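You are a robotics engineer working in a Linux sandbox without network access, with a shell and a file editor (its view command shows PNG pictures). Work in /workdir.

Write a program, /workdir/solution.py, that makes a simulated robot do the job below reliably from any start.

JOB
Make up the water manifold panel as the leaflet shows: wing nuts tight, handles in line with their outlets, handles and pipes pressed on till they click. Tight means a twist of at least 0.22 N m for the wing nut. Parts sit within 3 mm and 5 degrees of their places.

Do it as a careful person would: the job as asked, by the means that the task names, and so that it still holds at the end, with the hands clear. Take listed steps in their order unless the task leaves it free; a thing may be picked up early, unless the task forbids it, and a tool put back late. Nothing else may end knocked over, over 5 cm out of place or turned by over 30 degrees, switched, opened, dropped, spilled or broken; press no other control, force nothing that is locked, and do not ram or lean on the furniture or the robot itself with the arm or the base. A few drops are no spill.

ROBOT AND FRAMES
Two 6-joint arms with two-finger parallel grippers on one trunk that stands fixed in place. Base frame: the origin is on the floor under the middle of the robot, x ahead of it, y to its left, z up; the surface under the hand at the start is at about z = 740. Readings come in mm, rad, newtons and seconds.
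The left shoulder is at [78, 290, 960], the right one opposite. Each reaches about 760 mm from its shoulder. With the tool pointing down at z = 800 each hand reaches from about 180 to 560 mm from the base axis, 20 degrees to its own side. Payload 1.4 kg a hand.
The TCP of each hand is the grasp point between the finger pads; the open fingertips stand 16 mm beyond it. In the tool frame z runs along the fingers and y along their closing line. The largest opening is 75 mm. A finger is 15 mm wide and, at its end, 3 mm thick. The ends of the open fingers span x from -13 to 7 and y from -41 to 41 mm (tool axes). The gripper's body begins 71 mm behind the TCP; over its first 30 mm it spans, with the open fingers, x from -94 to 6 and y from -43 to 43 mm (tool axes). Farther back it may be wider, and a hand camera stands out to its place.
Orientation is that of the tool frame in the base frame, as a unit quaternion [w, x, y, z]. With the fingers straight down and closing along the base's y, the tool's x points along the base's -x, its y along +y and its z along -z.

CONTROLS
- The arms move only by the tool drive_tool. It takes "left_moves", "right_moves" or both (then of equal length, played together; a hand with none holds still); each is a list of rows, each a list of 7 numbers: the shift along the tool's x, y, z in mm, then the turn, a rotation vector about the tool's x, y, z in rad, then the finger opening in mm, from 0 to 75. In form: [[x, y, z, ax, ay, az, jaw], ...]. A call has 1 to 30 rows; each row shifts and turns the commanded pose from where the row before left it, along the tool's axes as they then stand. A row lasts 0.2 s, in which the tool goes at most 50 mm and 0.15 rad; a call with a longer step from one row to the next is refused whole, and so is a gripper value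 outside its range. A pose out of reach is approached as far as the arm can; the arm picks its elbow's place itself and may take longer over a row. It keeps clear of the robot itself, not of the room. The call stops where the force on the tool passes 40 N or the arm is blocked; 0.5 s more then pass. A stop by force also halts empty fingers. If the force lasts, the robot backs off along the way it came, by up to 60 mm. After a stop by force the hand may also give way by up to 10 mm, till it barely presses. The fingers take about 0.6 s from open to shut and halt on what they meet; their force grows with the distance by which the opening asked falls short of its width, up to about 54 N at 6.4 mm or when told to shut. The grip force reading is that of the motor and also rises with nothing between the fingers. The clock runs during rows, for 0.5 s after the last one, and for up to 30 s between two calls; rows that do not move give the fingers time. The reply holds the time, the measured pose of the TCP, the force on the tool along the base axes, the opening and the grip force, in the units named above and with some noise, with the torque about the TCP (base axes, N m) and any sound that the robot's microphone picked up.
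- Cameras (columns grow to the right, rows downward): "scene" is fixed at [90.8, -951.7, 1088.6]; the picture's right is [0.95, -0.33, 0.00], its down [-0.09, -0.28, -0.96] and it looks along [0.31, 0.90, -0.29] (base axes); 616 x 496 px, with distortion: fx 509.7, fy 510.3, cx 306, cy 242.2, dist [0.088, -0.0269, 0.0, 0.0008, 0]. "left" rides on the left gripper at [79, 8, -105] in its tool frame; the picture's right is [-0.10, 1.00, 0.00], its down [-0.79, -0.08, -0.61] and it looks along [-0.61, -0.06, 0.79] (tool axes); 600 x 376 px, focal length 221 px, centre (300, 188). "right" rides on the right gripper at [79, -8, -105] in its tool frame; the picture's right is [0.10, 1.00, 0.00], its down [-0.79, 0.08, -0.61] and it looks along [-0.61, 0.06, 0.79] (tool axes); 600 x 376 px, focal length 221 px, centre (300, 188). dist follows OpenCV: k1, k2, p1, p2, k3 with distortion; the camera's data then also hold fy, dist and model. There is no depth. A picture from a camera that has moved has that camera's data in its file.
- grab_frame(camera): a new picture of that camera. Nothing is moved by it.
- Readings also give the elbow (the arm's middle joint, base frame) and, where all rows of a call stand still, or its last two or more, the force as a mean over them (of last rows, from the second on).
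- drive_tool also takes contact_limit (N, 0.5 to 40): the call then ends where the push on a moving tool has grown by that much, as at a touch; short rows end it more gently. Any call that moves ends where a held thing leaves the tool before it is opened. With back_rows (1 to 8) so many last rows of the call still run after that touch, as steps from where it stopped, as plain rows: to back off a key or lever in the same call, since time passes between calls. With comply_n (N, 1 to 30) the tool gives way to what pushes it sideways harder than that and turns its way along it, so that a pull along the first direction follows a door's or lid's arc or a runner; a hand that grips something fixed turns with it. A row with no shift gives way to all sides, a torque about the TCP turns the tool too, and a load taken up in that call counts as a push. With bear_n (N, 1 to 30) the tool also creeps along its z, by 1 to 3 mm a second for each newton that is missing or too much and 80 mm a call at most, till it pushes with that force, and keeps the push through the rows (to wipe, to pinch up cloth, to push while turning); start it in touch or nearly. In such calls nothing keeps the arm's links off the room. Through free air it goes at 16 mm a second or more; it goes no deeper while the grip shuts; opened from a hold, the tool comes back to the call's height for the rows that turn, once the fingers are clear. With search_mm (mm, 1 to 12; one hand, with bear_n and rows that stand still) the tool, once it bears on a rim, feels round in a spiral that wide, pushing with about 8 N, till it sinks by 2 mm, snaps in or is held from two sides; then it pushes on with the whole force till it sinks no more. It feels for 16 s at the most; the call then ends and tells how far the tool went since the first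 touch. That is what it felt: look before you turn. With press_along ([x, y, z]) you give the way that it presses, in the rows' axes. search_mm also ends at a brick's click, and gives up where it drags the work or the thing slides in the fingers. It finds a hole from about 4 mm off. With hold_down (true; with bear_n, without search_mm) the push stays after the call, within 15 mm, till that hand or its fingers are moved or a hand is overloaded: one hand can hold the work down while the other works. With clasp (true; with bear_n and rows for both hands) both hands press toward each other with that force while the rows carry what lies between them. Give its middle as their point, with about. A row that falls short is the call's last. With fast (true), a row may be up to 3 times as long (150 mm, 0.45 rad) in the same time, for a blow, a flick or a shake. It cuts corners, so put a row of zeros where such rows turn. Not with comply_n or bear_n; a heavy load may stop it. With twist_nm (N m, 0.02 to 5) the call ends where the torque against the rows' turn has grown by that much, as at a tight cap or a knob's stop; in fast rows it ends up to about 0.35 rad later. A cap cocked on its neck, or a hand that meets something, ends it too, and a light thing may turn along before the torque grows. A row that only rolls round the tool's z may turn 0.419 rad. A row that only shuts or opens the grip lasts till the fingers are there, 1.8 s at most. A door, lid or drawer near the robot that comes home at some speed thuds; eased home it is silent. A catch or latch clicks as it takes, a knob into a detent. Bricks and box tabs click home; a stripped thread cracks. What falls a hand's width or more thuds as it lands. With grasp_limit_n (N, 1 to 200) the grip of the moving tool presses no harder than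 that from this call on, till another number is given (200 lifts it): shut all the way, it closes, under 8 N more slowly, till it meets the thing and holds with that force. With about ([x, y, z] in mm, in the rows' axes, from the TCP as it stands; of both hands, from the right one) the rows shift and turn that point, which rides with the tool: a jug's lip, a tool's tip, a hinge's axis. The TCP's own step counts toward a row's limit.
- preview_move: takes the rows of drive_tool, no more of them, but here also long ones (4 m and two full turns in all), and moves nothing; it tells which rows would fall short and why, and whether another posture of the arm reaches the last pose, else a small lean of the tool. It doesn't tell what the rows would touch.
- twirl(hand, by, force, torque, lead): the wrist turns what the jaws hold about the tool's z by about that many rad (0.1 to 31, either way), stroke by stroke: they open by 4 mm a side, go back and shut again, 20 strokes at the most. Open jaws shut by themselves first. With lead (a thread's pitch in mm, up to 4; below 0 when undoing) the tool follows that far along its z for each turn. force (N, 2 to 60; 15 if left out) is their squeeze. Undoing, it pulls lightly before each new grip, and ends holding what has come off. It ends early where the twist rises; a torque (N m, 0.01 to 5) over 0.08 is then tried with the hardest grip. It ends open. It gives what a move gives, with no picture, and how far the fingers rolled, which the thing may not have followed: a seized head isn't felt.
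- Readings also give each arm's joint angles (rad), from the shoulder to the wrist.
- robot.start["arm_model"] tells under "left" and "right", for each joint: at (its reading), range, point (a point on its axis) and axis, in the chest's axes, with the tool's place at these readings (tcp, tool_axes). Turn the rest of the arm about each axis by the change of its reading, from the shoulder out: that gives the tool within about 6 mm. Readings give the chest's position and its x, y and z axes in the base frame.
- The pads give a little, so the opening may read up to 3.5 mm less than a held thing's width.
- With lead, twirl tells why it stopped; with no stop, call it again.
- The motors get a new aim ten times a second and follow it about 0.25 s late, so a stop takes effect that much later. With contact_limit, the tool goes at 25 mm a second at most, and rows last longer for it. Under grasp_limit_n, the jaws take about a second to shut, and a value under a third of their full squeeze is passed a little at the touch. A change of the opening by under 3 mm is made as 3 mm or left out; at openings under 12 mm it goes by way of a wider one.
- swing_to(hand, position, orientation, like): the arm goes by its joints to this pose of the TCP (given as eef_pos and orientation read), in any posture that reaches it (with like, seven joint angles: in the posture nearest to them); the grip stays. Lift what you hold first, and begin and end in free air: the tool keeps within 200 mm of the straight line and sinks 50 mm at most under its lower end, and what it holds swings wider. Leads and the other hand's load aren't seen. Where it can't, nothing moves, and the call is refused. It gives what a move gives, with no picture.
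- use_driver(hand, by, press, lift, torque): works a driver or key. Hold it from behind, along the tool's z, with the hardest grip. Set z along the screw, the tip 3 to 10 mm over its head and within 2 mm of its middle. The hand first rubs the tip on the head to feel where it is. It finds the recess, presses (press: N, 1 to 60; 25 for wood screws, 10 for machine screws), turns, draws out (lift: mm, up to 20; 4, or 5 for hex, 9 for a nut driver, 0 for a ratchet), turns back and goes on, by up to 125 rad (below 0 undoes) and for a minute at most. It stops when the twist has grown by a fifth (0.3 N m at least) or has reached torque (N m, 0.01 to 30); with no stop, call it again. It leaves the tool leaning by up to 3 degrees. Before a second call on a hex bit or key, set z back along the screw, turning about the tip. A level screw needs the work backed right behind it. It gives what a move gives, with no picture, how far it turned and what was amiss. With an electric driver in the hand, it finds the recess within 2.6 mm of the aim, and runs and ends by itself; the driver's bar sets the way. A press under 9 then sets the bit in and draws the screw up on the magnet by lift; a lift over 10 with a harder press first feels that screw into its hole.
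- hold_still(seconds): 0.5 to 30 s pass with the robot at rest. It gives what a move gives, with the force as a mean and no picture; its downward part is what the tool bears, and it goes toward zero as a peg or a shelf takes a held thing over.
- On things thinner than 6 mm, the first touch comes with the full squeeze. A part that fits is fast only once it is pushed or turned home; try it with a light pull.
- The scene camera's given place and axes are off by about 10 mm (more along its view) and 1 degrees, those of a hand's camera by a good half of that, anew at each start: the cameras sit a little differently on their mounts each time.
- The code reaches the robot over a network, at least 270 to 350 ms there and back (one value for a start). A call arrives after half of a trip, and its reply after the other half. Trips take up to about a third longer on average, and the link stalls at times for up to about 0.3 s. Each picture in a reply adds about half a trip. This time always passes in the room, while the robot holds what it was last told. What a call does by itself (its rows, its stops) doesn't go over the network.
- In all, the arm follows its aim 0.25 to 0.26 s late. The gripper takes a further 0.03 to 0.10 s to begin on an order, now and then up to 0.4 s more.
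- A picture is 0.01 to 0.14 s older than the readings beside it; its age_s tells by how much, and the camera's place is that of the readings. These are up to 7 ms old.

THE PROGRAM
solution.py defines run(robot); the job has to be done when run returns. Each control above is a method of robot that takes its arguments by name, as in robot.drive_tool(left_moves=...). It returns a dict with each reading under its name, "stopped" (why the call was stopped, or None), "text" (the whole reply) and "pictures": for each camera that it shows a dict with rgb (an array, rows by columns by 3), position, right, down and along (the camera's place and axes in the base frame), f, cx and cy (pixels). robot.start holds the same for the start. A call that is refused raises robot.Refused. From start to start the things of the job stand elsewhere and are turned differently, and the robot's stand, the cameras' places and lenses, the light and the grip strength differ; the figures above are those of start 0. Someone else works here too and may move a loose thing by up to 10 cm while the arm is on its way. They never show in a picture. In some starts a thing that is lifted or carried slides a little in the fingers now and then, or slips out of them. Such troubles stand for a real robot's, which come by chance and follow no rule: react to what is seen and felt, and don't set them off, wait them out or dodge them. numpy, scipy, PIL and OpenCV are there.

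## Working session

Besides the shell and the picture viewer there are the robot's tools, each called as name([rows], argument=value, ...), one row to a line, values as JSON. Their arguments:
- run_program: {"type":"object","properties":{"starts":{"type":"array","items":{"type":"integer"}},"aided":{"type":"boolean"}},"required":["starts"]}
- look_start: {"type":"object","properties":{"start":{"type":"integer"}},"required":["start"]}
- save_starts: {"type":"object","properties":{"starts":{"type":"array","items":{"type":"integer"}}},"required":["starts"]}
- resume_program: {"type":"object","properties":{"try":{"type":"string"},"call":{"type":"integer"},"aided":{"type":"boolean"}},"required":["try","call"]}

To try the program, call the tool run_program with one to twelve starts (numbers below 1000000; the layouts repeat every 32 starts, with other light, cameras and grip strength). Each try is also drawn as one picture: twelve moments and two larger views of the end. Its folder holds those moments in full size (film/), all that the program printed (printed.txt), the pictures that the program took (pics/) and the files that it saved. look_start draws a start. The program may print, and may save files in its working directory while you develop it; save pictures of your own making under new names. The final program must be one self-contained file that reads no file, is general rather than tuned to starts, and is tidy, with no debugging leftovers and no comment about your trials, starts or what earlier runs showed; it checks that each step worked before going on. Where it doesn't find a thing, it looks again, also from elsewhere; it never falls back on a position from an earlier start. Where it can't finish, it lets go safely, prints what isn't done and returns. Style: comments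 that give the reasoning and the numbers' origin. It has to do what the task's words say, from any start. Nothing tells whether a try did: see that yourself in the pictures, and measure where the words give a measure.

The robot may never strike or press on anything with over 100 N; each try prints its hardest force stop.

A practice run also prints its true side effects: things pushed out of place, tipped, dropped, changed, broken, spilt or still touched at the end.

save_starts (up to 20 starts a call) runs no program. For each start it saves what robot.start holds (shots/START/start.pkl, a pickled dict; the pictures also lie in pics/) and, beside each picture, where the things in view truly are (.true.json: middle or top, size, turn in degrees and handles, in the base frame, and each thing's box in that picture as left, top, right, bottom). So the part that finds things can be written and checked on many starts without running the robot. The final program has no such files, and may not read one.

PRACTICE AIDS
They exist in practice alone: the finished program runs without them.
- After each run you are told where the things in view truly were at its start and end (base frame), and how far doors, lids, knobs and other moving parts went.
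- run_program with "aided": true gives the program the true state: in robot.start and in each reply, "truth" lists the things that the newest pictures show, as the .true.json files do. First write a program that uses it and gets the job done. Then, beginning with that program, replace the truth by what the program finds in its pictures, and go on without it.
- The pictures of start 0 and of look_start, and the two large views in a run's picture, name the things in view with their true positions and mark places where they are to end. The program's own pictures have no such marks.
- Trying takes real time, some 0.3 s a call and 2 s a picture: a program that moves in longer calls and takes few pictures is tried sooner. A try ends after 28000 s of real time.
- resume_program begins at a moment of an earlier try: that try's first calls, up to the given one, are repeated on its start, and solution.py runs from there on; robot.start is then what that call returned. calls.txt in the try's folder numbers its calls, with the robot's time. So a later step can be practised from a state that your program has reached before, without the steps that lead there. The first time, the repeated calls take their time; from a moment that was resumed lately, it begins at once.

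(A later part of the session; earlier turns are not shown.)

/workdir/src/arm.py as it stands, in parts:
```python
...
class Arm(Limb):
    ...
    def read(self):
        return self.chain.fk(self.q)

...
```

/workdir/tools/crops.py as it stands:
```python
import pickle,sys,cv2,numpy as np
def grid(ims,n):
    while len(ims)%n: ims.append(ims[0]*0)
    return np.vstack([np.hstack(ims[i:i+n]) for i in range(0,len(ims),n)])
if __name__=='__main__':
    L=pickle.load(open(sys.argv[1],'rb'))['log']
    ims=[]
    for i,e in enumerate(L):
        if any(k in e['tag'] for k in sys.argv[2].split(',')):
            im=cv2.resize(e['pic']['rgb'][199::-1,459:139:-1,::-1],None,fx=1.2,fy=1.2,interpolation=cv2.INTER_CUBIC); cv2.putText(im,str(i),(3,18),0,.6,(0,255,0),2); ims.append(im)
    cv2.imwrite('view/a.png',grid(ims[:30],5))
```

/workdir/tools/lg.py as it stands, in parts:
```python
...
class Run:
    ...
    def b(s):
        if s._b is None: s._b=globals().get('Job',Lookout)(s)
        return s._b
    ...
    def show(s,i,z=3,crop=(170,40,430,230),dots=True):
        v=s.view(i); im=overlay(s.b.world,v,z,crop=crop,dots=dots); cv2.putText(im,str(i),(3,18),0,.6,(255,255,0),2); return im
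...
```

```bash
cd /workdir && ls runs/020_start28/pics | wc -l; ls runs/; OMP_NUM_THREADS=1 python3 tools/lg.py 020_start28 '[40,42,43,44]' 'z=3,crop=(170,40,430,230),n=2,dots=True'; cat src/shapes.py
```

```text
176
003_start0
004_start0
004_start16
005_start0
005_start10
005_start13
005_start26
005_start27
005_start7
006_start0
007_start0
008_start0
009_start0
010_start0
011_start0
012_start0
013_start0
014_start0
015_start0
016_start0
017_start0
017_start1
018_start0
019_start0
019_start13
019_start15
019_start5
020_start0
020_start2
020_start28
020_start5


# ---------------------------------------------------------------- the parts
# All sizes are the parts' own, in mm, measured in close pictures of them.

BENCH_Z = 740            # the surface under the hands, from the job's sheet
MAT_Z = BENCH_Z + 14     # the tray's mat
BOARD_Z = MAT_Z + 18     # the top of the panel's board
SEAT_X, SEAT_Z = 30, 25  # a seated manifold's axis, from the middle of the board's top
STUD_Y, STUD_TOP, BAR_Z = 92, 66, 40
BRANCHES = (-50, 0, 50)  # along the manifold
STEM_X, STEM_FOOT, STEM_TOP = 37, 14.4, 25.7   # from the manifold's axis
SOCKET_X, SOCKET_TOP, SOCKET_DEPTH = 78, 32, 20
PIPE_LENGTH = 90
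RACK = [(x, 346) for x in (5, 65, 125)]   # the pipes' blocks, from the tray's middle, on either side


def panel_shape():
    """x points to the hot strip, y to the lettering; the origin is the middle of the board's top."""
    parts = [box(WOOD, -130, 130, -135, 135, -18, 0),
             box(RED, 95.4, 121, -75, 75, 0, 5.7), box(BLUE, -121, -95.4, -75, 75, 0, 5.7)]
    for s in (1, -1):
        ys = s * 84.2, s * 100.1
        parts += [box(GREY, -56, 56, *ys, 0, 10), box(GREY, -12, 12, s * 101, s * 107, 0, 47.5),
                  prism(GREY, 1, [(-14.2, 10), (14.2, 10), (14.2, 25), (12.5, 29), (-12.5, 29), (-14.2, 25)], *ys),
                  rod(STEEL, 2, (0, s * STUD_Y), 2.9, 29, STUD_TOP, sides=12)]
        parts += [prism(GREY, 1, [(k * 46, 10), (k * 56, 10), (k * 56, 28.8), (k * 48, 28.8), (k * 46, 25)], *ys)
                  for k in (1, -1)]
    return Shape(parts)


def manifold_shape(colour):
    """In the panel's axes when seated; the origin is the middle of the body's axis."""
    side = 1 if colour == RED else -1
    parts = [rod(colour, 1, (0, 0), 15.2, -103.7, 103.7),
             rod(colour, 1, (0, 0), 18.9, 77, 82.4), rod(colour, 1, (0, 0), 18.9, -82.4, -77),
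             rod(BRASS, 1, (0, 0), 13.3, 103.7, 122, sides=6, phase=0.5),
             rod(BRASS, 1, (0, 0), 12.6, -109.5, -103.7, sides=6, phase=0.5)]
    for y in BRANCHES:
        stem, socket = (side * STEM_X, y), (side * SOCKET_X, y)
        parts += [rod(colour, 0, (y, 0), 10.15, 0, socket[0]),
                  rod(colour, 2, socket, 12.1, -18.6, 11), rod(BRASS, 2, socket, 12.1, 11, SOCKET_TOP),
                  rod(HOLE, 2, socket, 8.8, SOCKET_TOP - 1, SOCKET_TOP + 0.05),
                  rod(BRASS, 2, stem, 9.2, 8, STEM_FOOT), rod(STEEL, 2, stem, 3.6, STEM_FOOT, STEM_TOP, sides=12)]
    return Shape(parts)


def handle_shape(colour):
    """The blades lie along x; the origin is the mouth of the hub's hole."""
    half = [(18.6, 3.9), (19.8, 5.1), (19.8, 14.9), (18.6, 16.1)]
    return Shape([rod(colour, 2, (0, 0), 8, 0, 17.2), prism(colour, 1, half + [(-x, z) for x, z in half[::-1]], -4.5, 4.5),
                  rod(HOLE, 2, (0, 0), 4.3, -0.05, 1, sides=12)])


def nut_shape():
    """The wings lie along x; the origin is the middle of the hub's underside."""
    wing = np.array([(6.8, 2.3), (12.1, 4), (18.9, 12.2), (18.5, 17), (17.3, 19.7), (12.3, 19.6), (6, 10)])
    return Shape([rod(STEEL, 2, (0, 0), 7.8, 0, 11, taper=0.89), rod(HOLE, 2, (0, 0), 3.35, -0.05, 11.05, sides=12)]
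                 + [prism(STEEL, 1, wing * [k, 1], -1.6, 1.6) for k in (1, -1)])


def bar_shape():
    return Shape([box(BLACK, -52, 52, -8, 8, 0, 11.8), rod(HOLE, 2, (0, 0), 4, -0.05, 11.85, sides=12)])


def pipe_shape(colour):
    return Shape([rod(colour, 2, (0, 0), 8, 0, PIPE_LENGTH), rod(HOLE, 2, (0, 0), 6, PIPE_LENGTH - 1, PIPE_LENGTH + 0.05)])


def tray_shape():
    """The mat with its two end rims and the blocks that hold the pipes."""
    parts = [box(MAT, -163, 163, -393.5, 393.5, -1.1, 0), box(WOOD, -163.2, 163.2, -400.8, 400.8, -14, -1.1)]
    for s in (1, -1):
        parts.append(box(WOOD, -163.2, 163.2, s * 393.2, s * 400.8, -1.1, 13.1))
        parts += [box(WOOD, x - 18, x + 18, s * y - 18, s * y + 18, 0, 20) for x, y in RACK]
    return Shape(parts)


def leaflet_shape():
    """The room kept clear for the leaflet, from its foot on the bench; it leans back by about 28 degrees."""
    return Shape([prism(NONE, 1, [(-4, 0), (135, 300), (220, 300), (220, 0)], -290, 290)])


# A finger's sections: z, then its x from and to and its y from and to, y counted from the pad.
FINGER = np.array([[15.3, -3.6, 5.5, 0.4, 1.5], [13, -6.6, 6, 0.2, 1.8], [10, -9.7, 6.3, 0.1, 2.3], [0, -18, 5.8, 0.2, 4.1],
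                   [-12, -28.6, 5.6, 0.6, 6.7], [-26, -40.7, 5.5, 1.5, 12.3], [-40, -55.5, 5.2, 1.7, 18.5]])


def fingers_shape(opening):
    parts = []
    for side in (1, -1):
        rings = [[(x, side * (y + opening / 2), z) for x, y in ((x0, y0), (x1, y0), (x1, y1), (x0, y1))]
                 for z, x0, x1, y0, y1 in FINGER]
        parts += [Solid(HAND, a, b) for a, b in zip(rings, rings[1:])]
    return Shape(parts)


def palm_shape():
    """The fingers' roots, the gripper's body and the wrist, a little generous: it only hides things."""
    return Shape([prism(HAND, 1, [(7, -38), (-56, -38), (-96, -58), (-96, -72), (7, -72)], -66, 66),
                  box(HAND, -96, 8, -45, 45, -104, -72), box(HAND, -135, -10, -36, 36, -220, -104)])
```

View /workdir/view/a.png

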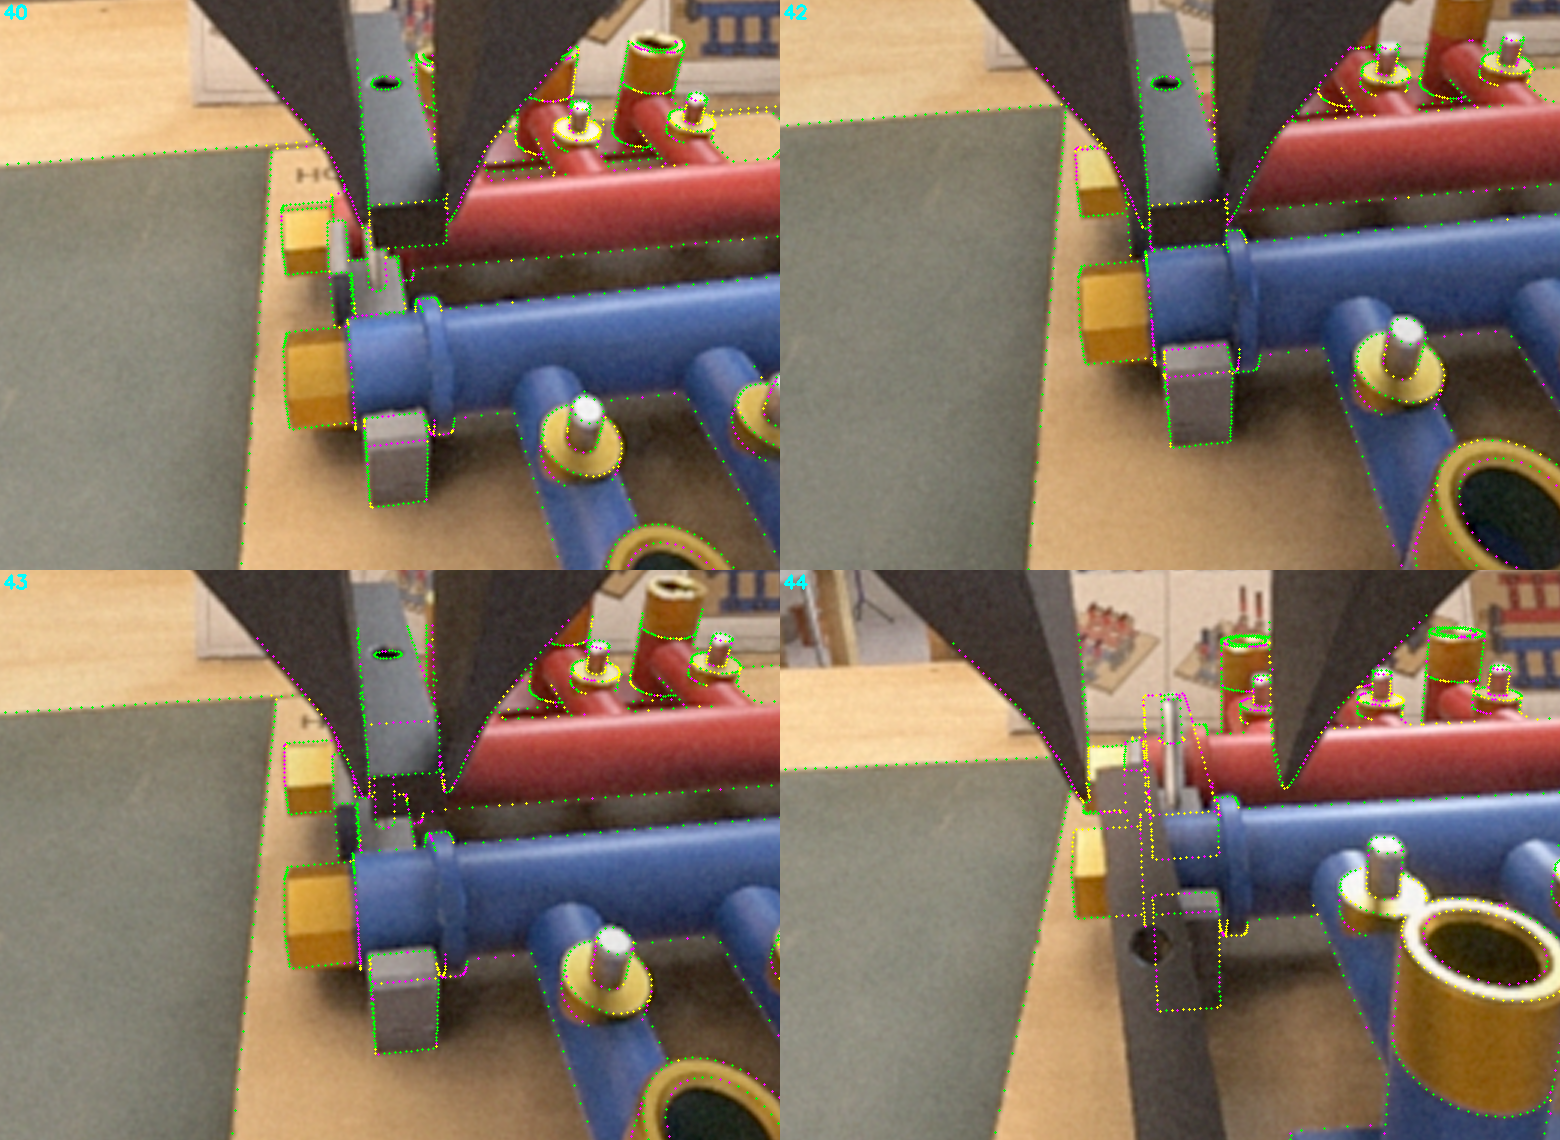

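```bash
cd /workdir && cut -c1-170 runs/020_start5/trace.txt | awk '/MARK 01/{p=1} p' | head -90
```

```text
[56 164s] MARK 01
[56 164s] STEP clear_way
[58 184s]  look 20 r pan 0.86 redhan 0.00 
[60 187s]  look 21 r pan 0.43 redhan 0.00 
[60 189s]  search red handle [ 303. -367.  748.] -> [ 303. -369.  746.] tilt 82 0.43
[62 194s]  look 22 r  
[64 199s]  look 23 r pan 0.80 
[64 201s]  search clamp bar [ 464. -552.  781.] -> [ 481. -566.  760.] tilt 180 0.66
[66 206s]  look 24 r pan 0.92 redhan 0.00 
[68 210s]  look 25 r pan 0.90 redhan 0.00 
[68 212s]  search red handle [ 363. -363.  763.] -> [ 319. -356.  762.] tilt 180 0.01
[68 214s]  search red handle [ 419. -442.  761.] -> [ 417. -440.  763.] tilt 0 0.56
[70 220s]  look 26 r pan 0.85 
[72 225s]  look 27 r pan 0.86 
[72 226s]  search red handle [ 417. -440.  763.] -> [ 417. -441.  762.] tilt 0 0.62
[72 228s] STEP fit_manifold cold manifold
[72 229s] ROUTE cold manifold [526.  43. 780.] tilt 1 cost 2.5 right w 30.4 d 8 lean [15. 14.] goal 0 [ 539. -187.  797.] 1s
[74 237s]  look 28 r pan 0.87 colman 0.79 true-est [ 0.1  0.2 -1. ] yaw 86 tilt 0
[76 240s]  look 29 r pan 0.83 colman 0.72 true-est [ 0.1  0.3 -1. ] yaw 86 tilt 0
[78 246s]  grip [ 0.2 -1.  -1.7  0.   0.   0.1] 29.9
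[80 253s]  look 30 r pan 0.84 colman 0.65 true-est [-0.2  0.3 -1.7] yaw 86 tilt 1
[82 263s]  look 31 r pan 0.86 colman 0.70 [ 4.6 -5.9 31.4] t1.3 y0.8 true-est [ 0.9  0.3 -1.3] yaw 1 tilt 2
[84 276s]  look 32 r pan 0.82 colman 0.65 [ 2.9 -0.2 16.5] t1.0 y-0.0 true-est [-0.8  0.6 -1.4] yaw 0 tilt 1
[86 287s]  look 33 r pan 0.66 colman 0.66 [ 2.4 -0.2 10.6] t0.3 y0.1 true-est [-0.4  0.6 -1. ] yaw 0 tilt 1
[88 296s]  look 34 r pan 0.73 colman 0.66 [ 2.3 -0.3 10.5] t0.5 y0.1 true-est [-0.3  0.8 -1.7] yaw 0 tilt 1
[89 303s]  down [-0.2  0.9  1.1] t0.1 y-0.1 F [-8.7, -2.2, -3.1]
[92 310s]  look 35 r pan 0.83 colman 0.76 true-est [-0.6  0.  -1.4] yaw 0 tilt 0
[92 310s] CHECK cold manifold [ 0.4 -0.4  0.7] t0.3 y-0.1 true-est [-0.6  0.  -1.4] yaw 0 tilt 0
[92 310s] MARK 02
[92 310s] STEP clear_way
[92 311s] STEP fit_manifold hot manifold
[92 312s] ROUTE hot manifold [ 533. -404.  778.] tilt 1 cost 1.2 right w 20.3 d 8 lean [1. 0.] goal 0 [ 479. -192.  797.] 1s
[95 319s]  look 36 r pan 0.76 hotman 0.74 true-est [ 0.5 -1.1  0.3] yaw 86 tilt 0
[97 323s]  look 37 r hotman 0.73 true-est [ 0.5 -1.  -0.5] yaw 86 tilt 0
[99 326s]  grip [-1.1  0.8  1.   0.2 -0.1 -0.1] 19.7
[101 332s]  look 38 r hotman 0.68 true-est [-0.2 -0.8 -1.1] yaw 86 tilt 1
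[103 343s]  look 39 r pan 0.83 hotman 0.69 [-1.7 -2.  32.2] t0.6 y0.1 true-est [-0.1 -0.  -0.6] yaw 0 tilt 0
[105 350s]  look 40 r pan 0.84 hotman 0.66 [-2.4  0.4 18.1] t0.4 y0.2 true-est [-0.2 -0.3 -0.5] yaw 0 tilt 1
[107 357s]  look 41 r pan 0.81 hotman 0.65 [-0.2  0.7 11.1] t0.1 y0.0 true-est [-0.3 -0.7 -0.7] yaw 0 tilt 1
[108 366s]  down [ 0.  -1.3  0.9] t0.4 y0.3 F [-7.6, -2.9, -0.9]
[111 375s]  look 42 r pan 0.77 hotman 0.62 true-est [-0.8 -0.1 -0.5] yaw 0 tilt 0
[111 375s] CHECK hot manifold [0.1 0.1 0.7] t1.3 y-0.0 true-est [-0.8 -0.1 -0.5] yaw 0 tilt 0
[111 375s] MARK 03
[111 375s] STEP fit_bar clamp bar
[111 376s] ROUTE clamp bar [420. 150. 760.] tilt 0 cost 3.3 right w 16 d 11.0 lean [20. 20.] goal 0 [ 518. -281.  812.] 1s
[113 382s]  look 43 r clabar 0.89 true-est [-1.4  1.7 -0. ] yaw 86 tilt 0
[115 385s]  look 44 r clabar 0.92 true-est [-1.4  1.9  0.1] yaw 86 tilt 0
[117 391s]  grip [ 2.9  0.5  1.   0.2 -0.3 -0.2] 15.5
[119 398s]  look 45 r bluhan 0.28 clabar 0.85 true-est [-2.   2.   0.9] yaw 86 tilt 1
[121 407s]  look 46 r pan 0.78 clabar 0.76 [ 2.9 -6.2 51.4] t1.0 y1.1 true-est [1.2 0.2 0.7] yaw 1 tilt 1
[123 413s]  look 47 r pan 0.82 clabar 0.65 [ 0.2  1.6 34.1] t0.4 y-0.3 true-est [ 1.6 -0.3  1. ] yaw -1 tilt 1
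[125 419s]  look 48 r pan 0.80 clabar 0.62 [-0.8  1.6 29.9] t0.1 y0.0 true-est [ 1.5 -0.1  1.2] yaw 0 tilt 0
[127 426s]  look 49 r pan 0.81 clabar 0.57 [-1.3  0.8 32.2] t0.3 y-0.0 true-est [ 1.  -0.3  0.9] yaw 0 tilt 0
[128 433s]  down [-1.6  0.  19.2] t0.1 y0.1 F [-4.5, -0.7, -2.3]
[129 440s]  down [-0.9 -1.4  4. ] t0.2 y0.1 F [-2.5, -0.1, -2.3]
[130 446s]  down [-2.   1.3 -0.7] t0.1 y-0.0 F [4.9, 0.8, 1.8]
[133 453s]  look 50 r pan 0.84 clabar 0.88 true-est [ 6.7 -0.2 -1.1] yaw 0 tilt 0
[133 453s] CHECK clamp bar [-7.6  0.7  1.3] t4.2 y0.1 true-est [ 6.7 -0.2 -1.1] yaw 0 tilt 0
[135 457s]  look 51 r pan 0.78 clabar 0.51 true-est [ 5.4  0.2 -0. ] yaw 0 tilt 0
[137 463s]  look 52 r pan 0.73 clabar 0.62 true-est [ 2.8 -0.4  0.1] yaw 0 tilt 0
[137 463s] PRINT Trying again: the clamp bar is not right on its seat
[140 469s] ROUTE clamp bar [ 522. -281.  818.] tilt 3 cost 2.4 right w 16 d 11.0 lean [ 7. 10.] goal 0 [ 518. -281.  812.] 1s
[142 473s]  look 53 r pan 0.79 clabar 0.87 true-est [ 3.7 -0.  -0.5] yaw 0 tilt 0
[144 477s]  look 54 r pan 0.82 clabar 0.89 true-est [ 4.  -0.1 -0.3] yaw 0 tilt 0
[146 480s]  grip [ 1.9  0.9  0.3  0.  -0.2  0.2] 15.1
[148 485s]  look 55 r pan 0.83 clabar 0.71 true-est [3.  0.1 3.5] yaw 0 tilt 1
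[150 490s]  look 56 r pan 0.81 clabar 0.69 [ 3.4 -0.3 47.8] t1.4 y0.2 true-est [ 4.3 -0.1  3.3] yaw 0 tilt 10
[152 495s]  look 57 r pan 0.74 clabar 0.67 [-1.  -1.2 37.4] t0.6 y0.4 true-est [4.5 0.2 3.7] yaw 0 tilt 11
[154 502s]  look 58 r pan 0.80 clabar 0.69 [ 1.4 -0.1 29.9] t0.4 y0.0 true-est [ 4.3 -0.   3.2] yaw 0 tilt 11
[155 509s]  down [-0.9 -0.2 21.3] t0.3 y0.1 F [-6.0, -1.3, -2.1]
[156 518s]  down [-3.5 -0.4 11.6] t0.4 y0.1 F [-8.3, -0.4, 11.6]
[157 528s]  down [-3.   1.9 10.8] t1.1 y0.2 F [-8.0, 0.7, 19.5]
[161 542s]  look 59 r pan 0.78 clabar 0.78 true-est [0.6 0.4 0.4] yaw 2 tilt 0
[161 542s] CHECK clamp bar [ 0.1 -0.  -0.3] t0.3 y1.9 true-est [0.6 0.4 0.4] yaw 2 tilt 0
[161 542s] MARK 04
[161 542s] STEP fit_bar clamp bar
[161 543s] ROUTE clamp bar [ 480. -565.  760.] tilt 179 cost 5.5 right w 16 d 12.5 lean [21. 20.] goal 0 [501. -97. 812.] 1s
[163 548s]  look 60 r pan 0.82 clabar 0.82 true-est [ 0.6 -1.7  0.3] yaw -4 tilt 0
[165 551s]  look 61 r pan 0.85 clabar 0.84 true-est [ 0.6 -1.7  0.3] yaw -4 tilt 0
[167 577s]  grip [ 3.7 -0.5  1.   0.  -0.7 -0. ] 23.5
[167 577s] PRINT Trying again: the grip on the clamp bar reads 23.5 mm
[175 607s]  look 62 r pan 0.80 
[177 611s]  look 63 r  
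[177 613s]  search clamp bar [ 480. -565.  760.] -> [ 481. -565.  760.] tilt 0 0.74
[177 614s] ROUTE clamp bar [ 481. -565.  760.] tilt 0 cost 5.1 right w 16 d 12.5 lean [22. 20.] goal 0 [501. -97. 812.] 1s
[179 620s]  look 64 r pan 0.82 clabar 0.92 true-est [ 0.  -1.   0.3] yaw -4 tilt 0
[181 623s]  look 65 r pan 0.89 clabar 0.88 true-est [-0.2 -0.9  0.1] yaw -4 tilt 0
[183 648s]  grip [ 1.3 -1.   1.9 -0.1 -0.   0.2] 23.5
[183 648s] PRINT Trying again: the grip on the clamp bar reads 23.5 mm
[189 676s]  look 66 r pan 0.83 
```

```bash
cd /workdir && cut -c1-170 runs/020_start2/trace.txt | awk '/MARK 01/{p=1} p' | head -190
```

```text
[49 141s] MARK 01
[49 141s] STEP clear_way
[51 157s]  look 20 r pan 0.84 
[53 163s]  look 21 r pan 0.83 
[53 164s]  search hot manifold [ 453. -526.  777.] -> [ 452. -529.  779.] tilt 0 0.55
[53 167s] ROUTE red handle [ 205. -225.  762.] tilt 0 cost 1.1 right w 39.6 d 7 lean [0. 0.] goal 47 [ 273. -586.  754.] 1s
[55 174s]  look 22 r pan 0.90 redhan 0.72 true-est [-0.5 -0.8  1. ] yaw -70 tilt 0
[57 179s]  look 23 r pan 0.85 tra 0.21 redhan 0.28 true-est [-0.5 -0.8  1. ] yaw -70 tilt 0
[57 179s] PRINT Trying again: the red handle is not where I thought
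[63 190s]  look 24 r pan 0.94 
[65 195s]  look 25 r pan 0.92 
[65 197s]  search red handle [ 207. -225.  762.] -> [ 206. -225.  763.] tilt 0 0.53
[65 200s] ROUTE red handle [ 206. -225.  763.] tilt 0 cost 1.1 right w 39.6 d 7 lean [0. 0.] goal 47 [ 274. -586.  754.] 1s
[67 207s]  look 26 r pan 0.85 redhan 0.93 true-est [-0.3 -0.2 -0. ] yaw -70 tilt 0
[69 212s]  look 27 r pan 0.85 tra 0.19 redhan 0.37 true-est [-0.2 -0.3  0. ] yaw -70 tilt 0
[71 217s]  grip [-0.9 -0.2  0.1 -0.   0.1 -0.1] 39.0
[73 222s]  look 28 r pan 0.87 redhan 0.86 true-est [-0.5 -0.5  1. ] yaw -70 tilt 0
[75 232s]  look 29 r redhan 0.95 true-est [2.5 1.2 1.4] yaw -28 tilt 1
[76 236s]  down [-1.   0.2 -0.3  0.1  0.  -0.3] F [-1.9, 3.6, 0.4]
[79 239s]  look 30 r redhan 0.96 true-est [2.  0.7 0.2] yaw -29 tilt 0
[79 241s] STEP fit_manifold hot manifold
[79 241s] ROUTE hot manifold [ 453. -527.  780.] tilt 2 cost 2.4 right w 20.3 d 8 lean [2. 0.] goal 0 [ 397. -256.  797.] 1s
[82 249s]  look 31 r pan 0.98 hotman 0.79 true-est [ 1.7  2.  -0.4] yaw -89 tilt 3
[84 253s]  look 32 r pan 0.65 hotman 0.79 true-est [ 1.7  2.  -0.3] yaw -89 tilt 3
[86 258s]  grip [-0.2  0.2  0.5  0.2 -0.1 -0.1] 19.5
[88 264s]  look 33 r pan 0.81 hotman 0.80 true-est [ 1.5  1.1 -0.4] yaw -89 tilt 4
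[89 267s]     20 {} [484.7, -506.6, 878.6] F [0.9, -0.7, -0.2] M [0.01, 0.03, -0.05] o 0.0 stopped in row 4 (right hand): the held thing left the tool; the commanded pose
[90 268s] PRINT Trying again: the hot manifold slipped out of the fingers
[96 275s]  look 34 r pan 0.89 hotman 0.12 
[98 278s]  look 35 r pan 0.91 hotman 0.10 
[98 280s]  search hot manifold [ 469. -500.  762.] -> [ 457. -526.  779.] tilt 0 0.58
[98 281s] ROUTE hot manifold [ 457. -526.  779.] tilt 0 cost 1.8 right w 20.3 d 8 lean [0. 0.] goal 0 [ 397. -257.  797.] 1s
[100 287s]  look 36 r pan 0.99 hotman 0.82 true-est [ 2.3  2.2 -0.1] yaw -90 tilt 3
[100 287s] PRINT Trying again: the hot manifold lies otherwise than I planned for
[103 292s] ROUTE hot manifold [ 457. -526.  779.] tilt 4 cost 2.1 right w 20.3 d 8 lean [4. 0.] goal 0 [ 397. -257.  797.] 1s
[105 296s]  look 37 r pan 0.88 hotman 0.80 true-est [ 2.3  2.1 -0.1] yaw -90 tilt 3
[107 300s]  look 38 r pan 0.94 hotman 0.79 true-est [ 2.3  2.1 -0.1] yaw -90 tilt 3
[109 304s]  grip [ 0.3 -0.3  0.9 -0.2 -0.2  0.1] 19.9
[111 309s]  look 39 r pan 0.70 hotman 0.81 true-est [ 2.   1.9 -0.1] yaw -90 tilt 4
[113 317s]  look 40 r pan 0.86 hotman 0.78 [ 0.9  1.6 32.8] t0.6 y0.4 true-est [-0.5  0.1 -0.6] yaw 1 tilt 1
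[115 322s]  look 41 r pan 0.81 hotman 0.77 [ 0.   0.6 15. ] t0.1 y0.1 true-est [ 0.3  0.3 -0.7] yaw 0 tilt 1
[117 328s]  look 42 r pan 0.78 hotman 0.77 [ 1.3  0.7 12.9] t0.3 y0.1 true-est [ 0.   1.1 -0.7] yaw 0 tilt 1
[118 338s]  down [ 0.6 -0.2  0. ] t0.3 y-0.0 F [-7.6, -1.2, -2.7]
[121 345s]  look 43 r pan 0.82 hotman 0.78 true-est [ 0.7  0.8 -1. ] yaw 0 tilt 0
[121 345s] CHECK hot manifold [ 0.7  0.2 -0.1] t0.9 y0.0 true-est [ 0.7  0.8 -1. ] yaw 0 tilt 0
[121 345s] MARK 02
[121 345s] STEP clear_way
[121 346s] STEP fit_manifold cold manifold
[121 347s] ROUTE cold manifold [410. -34. 780.] tilt 0 cost 1.9 right w 30.4 d 8 lean [10. 10.] goal 0 [ 337. -256.  797.] 1s
[123 353s]  look 44 r pan 0.88 colman 0.83 true-est [-1.  -0.2 -0.8] yaw -90 tilt 0
[125 357s]  look 45 r pan 0.76 colman 0.82 true-est [-1.  -0.1 -0.9] yaw -90 tilt 0
[127 361s]  grip [-0.8 -0.3  0.1  0.   0.2 -0. ] 29.6
[129 366s]  look 46 r pan 0.84 colman 0.70 true-est [-1.2  0.7 -1.6] yaw -89 tilt 0
[131 376s]  look 47 r pan 0.88 colman 0.76 [ 0.4  0.8 32.7] t0.5 y-0.4 true-est [ 0.1 -0.5 -1.3] yaw 0 tilt 1
[133 383s]  look 48 r pan 0.87 colman 0.73 [ 0.6  2.2 18.2] t0.3 y0.1 true-est [-0.1 -0.5 -0.8] yaw 0 tilt 1
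[135 395s]  look 49 r pan 0.80 colman 0.75 [-0.   2.3 13.5] t0.0 y-0.0 true-est [-0.5 -0.7 -1.1] yaw 0 tilt 1
[137 410s]  look 50 r pan 0.77 colman 0.75 [ 0.2  1.9 13.3] t0.2 y0.1 true-est [ 0.3 -0.2 -0.9] yaw 0 tilt 1
[138 425s]  down [-0.8 -0.7  6.6] t0.3 y-0.1 F [-5.4, -1.0, 26.3]
[139 437s]  down [-2.8 -1.5  3.4] t0.7 y-0.1 F [-4.6, -1.8, 30.7]
[141 447s]  look 51 r pan 0.81 colman 0.75 [ 0.4  0.9 12.3] t4.0 y0.2 true-est [ 0.1  0.3 -1.1] yaw 0 tilt 4
[142 456s]  down [-0.3 -0.5  6.9] t0.4 y0.1 F [-4.6, -0.2, 20.7]
[143 466s]  down [-1.5 -1.7  3.6] t1.0 y0.1 F [-4.9, 0.9, 28.3]
[145 475s]  look 52 r pan 0.85 colman 0.77 [ 0.3  2.3 11.9] t4.8 y-0.0 true-est [ 0.2 -0.1 -0.5] yaw 0 tilt 5
[146 481s]  down [-0.1  0.3  6.4] t0.3 y0.2 F [0.3, 2.6, 21.5]
[147 489s]  down [-3.  -1.3  3.1] t0.8 y0.1 F [-0.7, 4.4, 28.8]
[149 498s]  look 53 r pan 0.83 colman 0.77 [ 0.9  2.4 12.5] t4.6 y-0.3 true-est [-0.4 -0.4 -0.2] yaw 0 tilt 5
[150 508s]  down [-0.5  0.3  6.1] t0.4 y-0.1 F [-2.1, 6.1, 22.2]
[151 518s]  down [-0.2 -2.3 -1.7] t1.0 y-0.0 F [-4.6, -1.3, 6.4]
[155 536s]  look 54 r pan 0.80 colman 0.79 true-est [-0.3 -1.2 -0.8] yaw 0 tilt 0
[155 536s] CHECK cold manifold [-0.3 -1.3 -0.4] t1.0 y-0.1 true-est [-0.3 -1.2 -0.8] yaw 0 tilt 0
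[155 536s] MARK 03
[155 536s] STEP fit_bar clamp bar
[155 537s] ROUTE clamp bar [309.  75. 759.] tilt 0 cost 2.0 right w 16 d 11.0 lean [0. 0.] goal 0 [ 368. -164.  812.] 1s
[157 542s]  look 55 r clabar 0.97 true-est [-1.5 -1.2  0.4] yaw -90 tilt 0
[159 545s]  look 56 r clabar 0.95 true-est [-1.5 -1.3  0.4] yaw -90 tilt 0
[161 549s]  grip [-1.  -1.6 -0.3 -0.2  0.1  0.1] 15.2
[163 555s]  look 57 r clabar 0.87 true-est [-1.  -1.6  0.6] yaw -90 tilt 0
[165 563s]  look 58 r pan 0.88 clabar 0.71 [-2.6  0.4 47.9] t1.1 y0.7 true-est [-1.1  0.6  0.2] yaw 1 tilt 1
[167 569s]  look 59 r pan 0.89 clabar 0.70 [ 0.8 -0.4 37.1] t0.4 y-0.1 true-est [-1.4  0.3  1. ] yaw 0 tilt 0
[169 574s]  look 60 r pan 0.90 clabar 0.66 [-0.5 -0.9 30.4] t0.2 y-0.0 true-est [-1.1 -0.1  0.7] yaw 1 tilt 0
[170 579s]  down [ 0.2 -0.3 18.4] t0.0 y-0.1 F [3.3, 0.6, -0.1]
[171 584s]  down [ 0.2 -1.7  3.8] t0.1 y-0.2 F [-0.5, -1.3, -3.9]
[172 591s]  down [-0.3  0.7 -0.7] t0.4 y-0.1 F [0.1, -0.6, 2.3]
[175 601s]  look 61 r pan 0.82 clabar 0.74 true-est [-0.7 -0.3  0. ] yaw 1 tilt 0
[175 601s] CHECK clamp bar [0.1 0.2 0.1] t0.6 y0.4 true-est [-0.7 -0.3  0. ] yaw 1 tilt 0
[175 601s] MARK 04
[175 601s] STEP fit_bar clamp bar
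[175 602s] ROUTE clamp bar [ 490. -438.  760.] tilt 179 cost 2.0 right w 16 d 8.0 lean [1. 0.] goal 0 [ 367. -348.  812.] 1s
[177 607s]  look 62 r pan 0.83 clabar 0.97 true-est [ 1.1  1.8 -0.1] yaw -4 tilt 0
[179 611s]  look 63 r pan 0.79 clabar 0.98 true-est [ 1.2  1.7 -0. ] yaw -4 tilt 0
[181 616s]  grip [ 0.3 -1.1  1.9 -0.1 -0.2 -0.1] 15.2
[183 622s]  look 64 r pan 0.81 clabar 0.89 true-est [ 1.7  2.  -1.1] yaw -3 tilt 0
[185 630s]  look 65 r pan 0.86 clabar 0.80 [-2.  -0.1 48.3] t1.4 y1.1 true-est [ 1.5  0.1 -0.2] yaw 1 tilt 0
[187 635s]  look 66 r pan 0.90 clabar 0.84 [-0.9  2.  34.5] t2.6 y0.0 true-est [1.2 0.1 0.6] yaw 0 tilt 1
[189 641s]  look 67 r pan 0.82 clabar 0.79 [ 0.1 -0.  29.4] t0.6 y-0.4 true-est [0.4 1.1 1.7] yaw 0 tilt 3
[190 647s]  down [ 0.2  0.6 19.2] t0.0 y0.1 F [1.1, 0.5, -0.6]
[191 652s]  down [0.1 1.1 4.1] t0.3 y0.1 F [-6.1, -0.5, -1.0]
[192 661s]  down [-0.5 -0.5  2.4] t0.5 y-0.0 F [-4.1, 0.1, 12.5]
[196 673s]  look 68 r pan 0.81 clabar 0.86 true-est [ 0.6  0.2 -0. ] yaw 2 tilt 0
[196 673s] CHECK clamp bar [-0.2 -0.2  0.1] t1.3 y1.1 true-est [ 0.6  0.2 -0. ] yaw 2 tilt 0
[196 673s] MARK 05
[196 673s] STEP start_nut wing nut
[196 675s] ROUTE wing nut [254. 113. 762.] tilt 90 cost 5.8 right w 37.6 d 12.5 lean [40. 50.] goal 22 [ 367. -348.  830.] 2s
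[198 683s]  look 69 r winnut 0.92 true-est [-1.3 -1.2 -0.9] yaw -31 tilt 90
[200 686s]  look 70 r winnut 0.94 true-est [-1.4 -1.2 -0.9] yaw -31 tilt 90
[202 691s]  grip [ 1.2 -0.1 -0.9 -0.2 -0.2  0.1] 36.3
[204 695s]  look 71 r winnut 0.94 true-est [-0.6 -1.2 -0.3] yaw -31 tilt 90
[207 709s]  look 72 r pan 0.83 winnut 0.84 [-1.6  3.3 30.4] t0.3 y0.5 true-est [ 1.1  0.6 -0.2] yaw 61 tilt 2
[209 714s]  look 73 r pan 0.86 winnut 0.82 [-2.   1.8 17. ] t0.2 y-0.2 true-est [0.6 1.2 0.2] yaw 60 tilt 1
[211 721s]  look 74 r pan 0.83 winnut 0.80 [-0.5  0.5 11.3] t0.3 y-0.1 true-est [ 1.1  0.5 -0.1] yaw 61 tilt 2
[212 729s]  down [0.7 0.8 2.1] t0.4 y-0.2 F [-0.7, 1.1, -1.0]
[213 731s]  look 75 r pan 0.83 winnut 0.84 [-0.7 -1.5  4.3] t8.9 y-0.4 true-est [ 0.7  1.1 -2. ] yaw 60 tilt 8
[217 744s]  look 76 r pan 0.83 winnut 0.59 true-est [0.7 0.4 0.6] yaw 89 tilt 0
[217 744s] CHECK wing nut [ 0.1 -0.5 -0.4] t1.3 y3.4 true-est [0.7 0.4 0.6] yaw 89 tilt 0
[217 744s] MARK 06
[217 744s] STEP tighten wing nut
[220 752s]  look 77 r pan 0.91 winnut 0.91 true-est [ 0.8  0.5 -0.6] yaw 89 tilt 0
[226 774s] STROKE r w38 d8 lean 1 plan 3.24 3.23 False z 58.2 F [2.6, -2.4, -1.1] M [-0.02, -0.4, 0.11]
[229 780s]  look 78 r pan 0.92 winnut 0.88 true-est [ 0.5  0.1 -0.1] yaw 84 tilt 0
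[235 804s] STROKE r w38 d8 lean 0 plan 3.24 3.23 False z 57.7 F [3.6, -1.5, 3.6] M [-0.14, -0.11, 0.11]
[238 809s]  look 79 r pan 0.92 winnut 0.78 true-est [ 0.5  0.1 -0.5] yaw 78 tilt 0
[244 833s] STROKE r w38 d8 lean 0 plan 3.24 3.23 False z 57.2 F [1.9, -3.2, 0.6] M [-0.01, -0.42, 0.08]
[247 839s]  look 80 r pan 0.91 winnut 0.83 true-est [0.5 0.1 0. ] yaw 73 tilt 0
[253 865s] STROKE r w38 d8 lean 0 plan 3.24 3.22 False z 56.6 F [1.1, -1.4, 0.5] M [-0.29, -0.52, 0.1]
[256 871s]  look 81 r pan 0.87 winnut 0.82 true-est [ 0.5  0.1 -0.5] yaw 68 tilt 0
[262 904s] STROKE r w38 d8 lean 0 plan 3.24 3.23 False z 56.2 F [2.6, -3.0, 0.6] M [-0.26, -0.19, 0.1]
[265 911s]  look 82 r pan 0.89 winnut 0.80 true-est [ 0.6  0.1 -0.1] yaw 63 tilt 0
[271 944s] STROKE r w38 d8 lean 0 plan 3.24 3.23 False z 55.8 F [1.8, -3.2, -2.2] M [-0.16, -0.44, 0.11]
[274 951s]  look 83 r pan 0.89 winnut 0.85 true-est [ 0.5  0.1 -0.6] yaw 57 tilt 0
[280 976s] STROKE r w38 d8 lean 0 plan 3.24 3.23 False z 55.3 F [1.6, -2.9, 0.9] M [-0.27, -0.37, 0.1]
[283 984s]  look 84 r pan 0.92 winnut 0.79 true-est [ 0.6  0.  -0.2] yaw 52 tilt 0
[289 1018s] STROKE r w38 d8 lean 10 plan 3.24 3.23 False z 54.8 F [3.9, -2.5, -0.1] M [-0.16, -0.07, 0.08]
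[292 1026s]  look 85 r pan 0.93 winnut 0.83 true-est [ 0.6  0.  -0.7] yaw 47 tilt 0
[298 1062s] STROKE r w38 d8 lean 10 plan 3.11 3.09 False z 54.3 F [1.3, -3.6, 2.9] M [-0.23, -0.32, 0.12]
[301 1069s]  look 86 r pan 0.87 winnut 0.81 true-est [ 0.6  0.1 -0.2] yaw 50 tilt 0
[307 1106s] STROKE r w38 d8 lean 0 plan 3.11 3.09 False z 53.9 F [1.4, -1.5, 2.2] M [-0.33, -0.29, 0.13]
[310 1115s]  look 87 r pan 0.93 winnut 0.81 true-est [ 0.5  0.1 -0.8] yaw 52 tilt 0
[316 1155s] STROKE r w38 d8 lean 10 plan 3.24 3.22 False z 53.5 F [0.8, -2.4, 2.8] M [-0.27, -0.31, 0.11]
[319 1163s]  look 88 r pan 0.90 winnut 0.84 true-est [ 0.5  0.1 -0.3] yaw 48 tilt 0
[325 1203s] STROKE r w38 d8 lean 10 plan 3.11 3.09 False z 53.0 F [-1.3, -2.3, -0.8] M [-0.18, -0.35, 0.08]
[328 1212s]  look 89 r pan 0.90 winnut 0.81 true-est [ 0.6  0.1 -0.8] yaw 51 tilt 0
[331 1235s]     25 {'twist_nm': 0.3} [378.6, -349.5, 848.7] F [-4.5, 0.7, -0.1] M [0.05, -0.11, -0.2] o 36.7 stopped in row 15 (right hand): the torque grew by the amount
[334 1245s] STROKE r w38 d8 lean 0 plan 3.11 1.69 True z 52.7 F [-4.0, 2.0, 0.6] M [-0.02, -0.14, -0.16]
[336 1250s]  look 90 r pan 0.91 winnut 0.87 true-est [ 0.5  0.1 -0.7] yaw -46 tilt 0
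[342 1292s] STROKE r w15 d11 lean 10 plan 3.11 2.98 False z 52.4 F [-0.1, -9.4, 8.2] M [-0.01, 0.43, 1.4]
[345 1300s]  look 91 r pan 0.72 winnut 0.52 true-est [ 1.2 -0.2  0.2] yaw 12 tilt 0
[348 1318s]     26 {'twist_nm': 0.3} [390.0, -349.0, 839.8] F [-6.3, 0.2, -0.2] M [0.01, -0.01, -0.01] o 0.0 stopped in row 13 (right hand): the held thing left the tool;
[351 1324s] STROKE r w15 d11 lean 10 plan 3.24 1.48 False z 51.7 F [-4.0, 0.1, -0.2] M [0.01, -0.08, -0.05]
[353 1330s]  look 92 r pan 0.91 tra 0.25 redhan 0.04 winnut 0.41 true-est [-0.3  0.1  0.4] yaw 11 tilt 0
[355 1337s] PRINT Trying again: the grip on the wing nut reads 14.8 mm
[362 1371s]  look 93 r pan 0.88 tra 0.26 redhan 0.04 winnut 0.43 true-est [-0.4  0.1  0.4] yaw 11 tilt 0
[364 1377s] PRINT Trying again: the grip on the wing nut reads 14.8 mm
[372 1406s]  look 94 r pan 0.90 tra 0.24 redhan 0.04 winnut 0.40 true-est [0.6 0.2 0.4] yaw 11 tilt 0
[374 1413s] PRINT Trying again: the grip on the wing nut reads 14.8 mm
[380 1437s]  look 95 r pan 0.90 tra 0.23 redhan 0.03 winnut 0.38 true-est [0.6 0.2 0.4] yaw 11 tilt 0
[382 1444s] PRINT Trying again: the grip on the wing nut reads 14.8 mm
[390 1476s]  look 96 r pan 0.89 tra 0.25 redhan 0.05 winnut 0.46 true-est [0.6 0.2 0.4] yaw 11 tilt 0
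[392 1481s] PRINT Trying again: the grip on the wing nut reads 14.8 mm
[399 1508s]  look 97 r pan 0.90 tra 0.25 redhan 0.06 winnut 0.39 true-est [0.6 0.2 0.4] yaw 11 tilt 0
[401 1514s] PRINT Trying again: the grip on the wing nut reads 14.8 mm
[408 1537s]  look 98 r pan 0.90 tra 0.24 redhan 0.04 winnut 0.38 true-est [0.6 0.2 0.4] yaw 11 tilt 0
[410 1542s] PRINT Trying again: the grip on the wing nut reads 14.8 mm
[410 1542s] PRINT I give up after seven tries
[410 1542s] STEP finish
[416 1570s] PRINT Not done: red pipe not fitted, red pipe not fitted, red pipe not fitted, blue pipe not fitted, blue pipe not fitted, blue pipe not fitted, red handle no
[416 1570s] PRINT calls 416 secs 1570 cpu 144
```

```bash
cd /workdir && cut -c1-150 runs/020_start0/trace.txt | awk '/MARK 03/{exit} 1' | grep -v search | head -70; echo; grep -n "search red handle" runs/020_start5/trace.txt | head -20
```

```text
[0 9s] STEP survey
[7 25s]  look 0 l pan 0.89 
[9 30s]  look 1 l pan 0.56 
[12 37s]  look 2 l pan 0.81 
[15 43s]  look 3 l pan 0.93 
[21 55s]  look 4 l pan 0.95 
[23 58s]  look 5 l pan 0.87 
[25 62s]  look 6 l pan 0.75 
[27 66s]  look 7 l pan 0.80 
[29 69s]  look 8 l pan 0.71 
[31 74s]  look 9 l pan 0.85 
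[52 113s]  look 10 r pan 0.86 
[54 117s]  look 11 r pan 0.92 
[56 121s]  look 12 r pan 0.91 
[56 121s] PRINT Trying again: the right camera does not find the panel
[77 156s]  look 13 l pan 0.83 
[79 160s]  look 14 l pan 0.81 
[82 167s]  look 15 l pan 0.89 
[84 171s]  look 16 l pan 0.80 
[86 175s]  look 17 l pan 0.90 
[88 179s]  look 18 l pan 0.89 
[90 183s]  look 19 l pan 0.27 
[92 188s]  look 20 l pan 0.74 
[94 192s]  look 21 l pan 0.77 
[96 196s]  look 22 l pan 0.81 
[101 206s]  look 23 r pan 0.96 
[103 210s]  look 24 r pan 0.91 
[105 215s]  look 25 r pan 0.94 
[107 220s]  look 26 r pan 0.90 
[109 223s]  look 27 r pan 0.86 
[111 227s]  look 28 r pan 0.85 
[113 231s]  look 29 r  
[115 235s]  look 30 r pan 0.77 
[117 238s]  look 31 r pan 0.92 
[119 242s]  look 32 r pan 0.92 
[119 267s] MARK 01
[119 267s] STEP clear_way
[119 269s] STEP fit_manifold hot manifold
[119 269s] ROUTE hot manifold [ 481. -363.  780.] tilt 0 cost 1.2 right w 20.3 d 8 lean [10. 10.] goal 0 [ 471. -139.  797.] 1s
[121 286s]  look 33 r pan 0.98 hotman 0.77 true-est [ 0.6  0.2 -0.6] yaw -90 tilt 0
[123 290s]  look 34 r pan 0.97 hotman 0.80 true-est [ 0.6  0.1 -0.7] yaw -90 tilt 0
[125 295s]  grip [ 0.8 -1.1  1.4 -0.  -0.2 -0.2] 19.6
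[127 302s]  look 35 r pan 1.00 hotman 0.78 true-est [-0.1 -0.2 -0.6] yaw -90 tilt 0
[129 310s]  look 36 r pan 0.83 hotman 0.77 [ 2.6 -1.6 33. ] t1.0 y-0.9 true-est [-0.2 -0.1 -0.1] yaw -1 tilt 0
[131 315s]  look 37 r pan 0.56 hotman 0.74 [ 2.3 -0.  20.3] t0.4 y0.0 true-est [-0.8  0.7 -0.1] yaw 0 tilt 1
[133 321s]  look 38 r pan 0.76 hotman 0.77 [-1.5 -1.5  9.1] t0.4 y0.1 true-est [-0.1  0.1 -0.4] yaw 0 tilt 1
[135 328s]  look 39 r pan 0.80 hotman 0.77 [ 1.1  0.3 13.7] t0.1 y0.1 true-est [-0.6 -0.6 -0.3] yaw 0 tilt 1
[136 337s]  down [ 0.7 -0.1  0.2] t0.2 y-0.0 F [-9.4, -3.6, -2.5]
[139 346s]  look 40 r pan 0.80 hotman 0.80 true-est [-0.4 -0.5 -0.9] yaw 0 tilt 0
[139 346s] CHECK hot manifold [ 0.9  0.3 -0.2] t0.8 y0.1 true-est [-0.4 -0.5 -0.9] yaw 0 tilt 0
[139 346s] MARK 02
[139 346s] STEP clear_way
[139 348s] STEP fit_manifold cold manifold
[139 349s] ROUTE cold manifold [484.  84. 780.] tilt 1 cost 2.3 right w 30.4 d 8 lean [15. 14.] goal 0 [ 411. -139.  797.] 1s
[141 356s]  look 41 r pan 0.78 colman 0.10 true?
[141 356s] PRINT Trying again: the cold manifold is not where I thought
[147 370s]  look 42 l pan 0.94 colman 0.08 
[149 374s]  look 43 l pan 0.81 colman 0.10 
[149 376s] ROUTE cold manifold [482. 122. 780.] tilt 0 cost 2.7 left w 20.3 d 8 lean [30. 30.] goal 0 [ 411. -139.  797.] 1s
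[152 395s]  look 44 l pan 0.66 colman 0.78 blupip 0.39 winnut 0.39 true-est [-1.3 -0.5 -0.8] yaw 89 tilt 0
[154 413s]  look 45 l pan 0.54 colman 0.62 true-est [-1.3 -0.6 -0.8] yaw 89 tilt 0
[156 435s]  grip [11.4 -3.4 -1.1 -0.5 -2.7 -0.8] 19.6
[158 443s]  look 46 l pan 0.73 colman 0.65 true-est [-1.7 -1.1 -1.1] yaw 89 tilt 1
[160 454s]  look 47 l pan 0.84 colman 0.61 [-0.1 -1.2 31.4] t1.2 y-0.9 true-est [ 0.7 -0.7 -1.3] yaw 0 tilt 1
[162 462s]  look 48 l pan 0.85 hotman 0.36 colman 0.61 [ 1.4 -0.2 19.9] t0.9 y-0.6 true-est [ 0.2 -0.4 -1. ] yaw 0 tilt 1
[164 469s]  look 49 l pan 0.85 colman 0.60 [ 0.1  1.  13.5] t0.5 y-0.2 true-est [ 0.5 -1.3 -1. ] yaw 0 tilt 1
[165 478s]  down [-0.7 -0.3  1.1] t0.1 y-0.3 F [3.6, -6.6, 2.3]
[168 487s]  look 50 l pan 0.79 colman 0.76 blupip 0.36 true-est [-0.5 -0.4 -1.1] yaw 0 tilt 0
[168 487s] CHECK cold manifold [0.1 0.2 0.6] t0.1 y0.1 true-est [-0.5 -0.4 -1.1] yaw 0 tilt 0

24:[56 151s]  search red handle [ 361. -364.  761.] -> [ 363. -363.  763.] tilt 0 0.60
25:[56 152s]  search red handle [ 415. -507.  761.] -> [ 414. -508.  763.] tilt 0 0.57
26:[56 152s]  search red handle [ 301. -369.  747.] -> [ 303. -367.  748.] tilt 93 0.39
27:[56 152s]  search red handle [ 530. -449.  810.] -> [ 514. -426.  798.] tilt 17 0.26
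28:[56 153s]  search red handle [ 478. -446.  810.] -> [ 474. -432.  809.] tilt 87 0.28
29:[56 153s]  search red handle [ 574. -444.  810.] -> [ 566. -424.  796.] tilt 117 0.33
30:[56 154s]  search red handle [ 602. -448.  761.] -> [ 584. -442.  763.] tilt 87 0.39
31:[56 154s]  search red handle [ 490. -393.  761.] -> [ 494. -381.  801.] tilt 78 0.26
32:[56 154s]  search red handle [ 550. -396.  761.] -> [ 548. -378.  791.] tilt 87 0.21
49:[60 189s]  search red handle [ 303. -367.  748.] -> [ 303. -369.  746.] tilt 82 0.43
55:[68 212s]  search red handle [ 363. -363.  763.] -> [ 319. -356.  762.] tilt 180 0.01
56:[68 214s]  search red handle [ 419. -442.  761.] -> [ 417. -440.  763.] tilt 0 0.56
59:[72 226s]  search red handle [ 417. -440.  763.] -> [ 417. -441.  762.] tilt 0 0.62
```

```bash
cd /workdir && cat > /tmp/v.py <<'E'
exec(open('/workdir/tools/lg.py').read().split("if __name__")[0])
a=Run('020_start2'); b=Run('020_start5')
ims=[a.show(22),a.show(23),a.show(27),b.show(20,crop=(170,40,430,230)),b.show(50),b.show(52)]
cv2.imwrite('view/a.png',grid(ims,2))
E
OMP_NUM_THREADS=1 python3 /tmp/v.py
```

```text
(no output)
```

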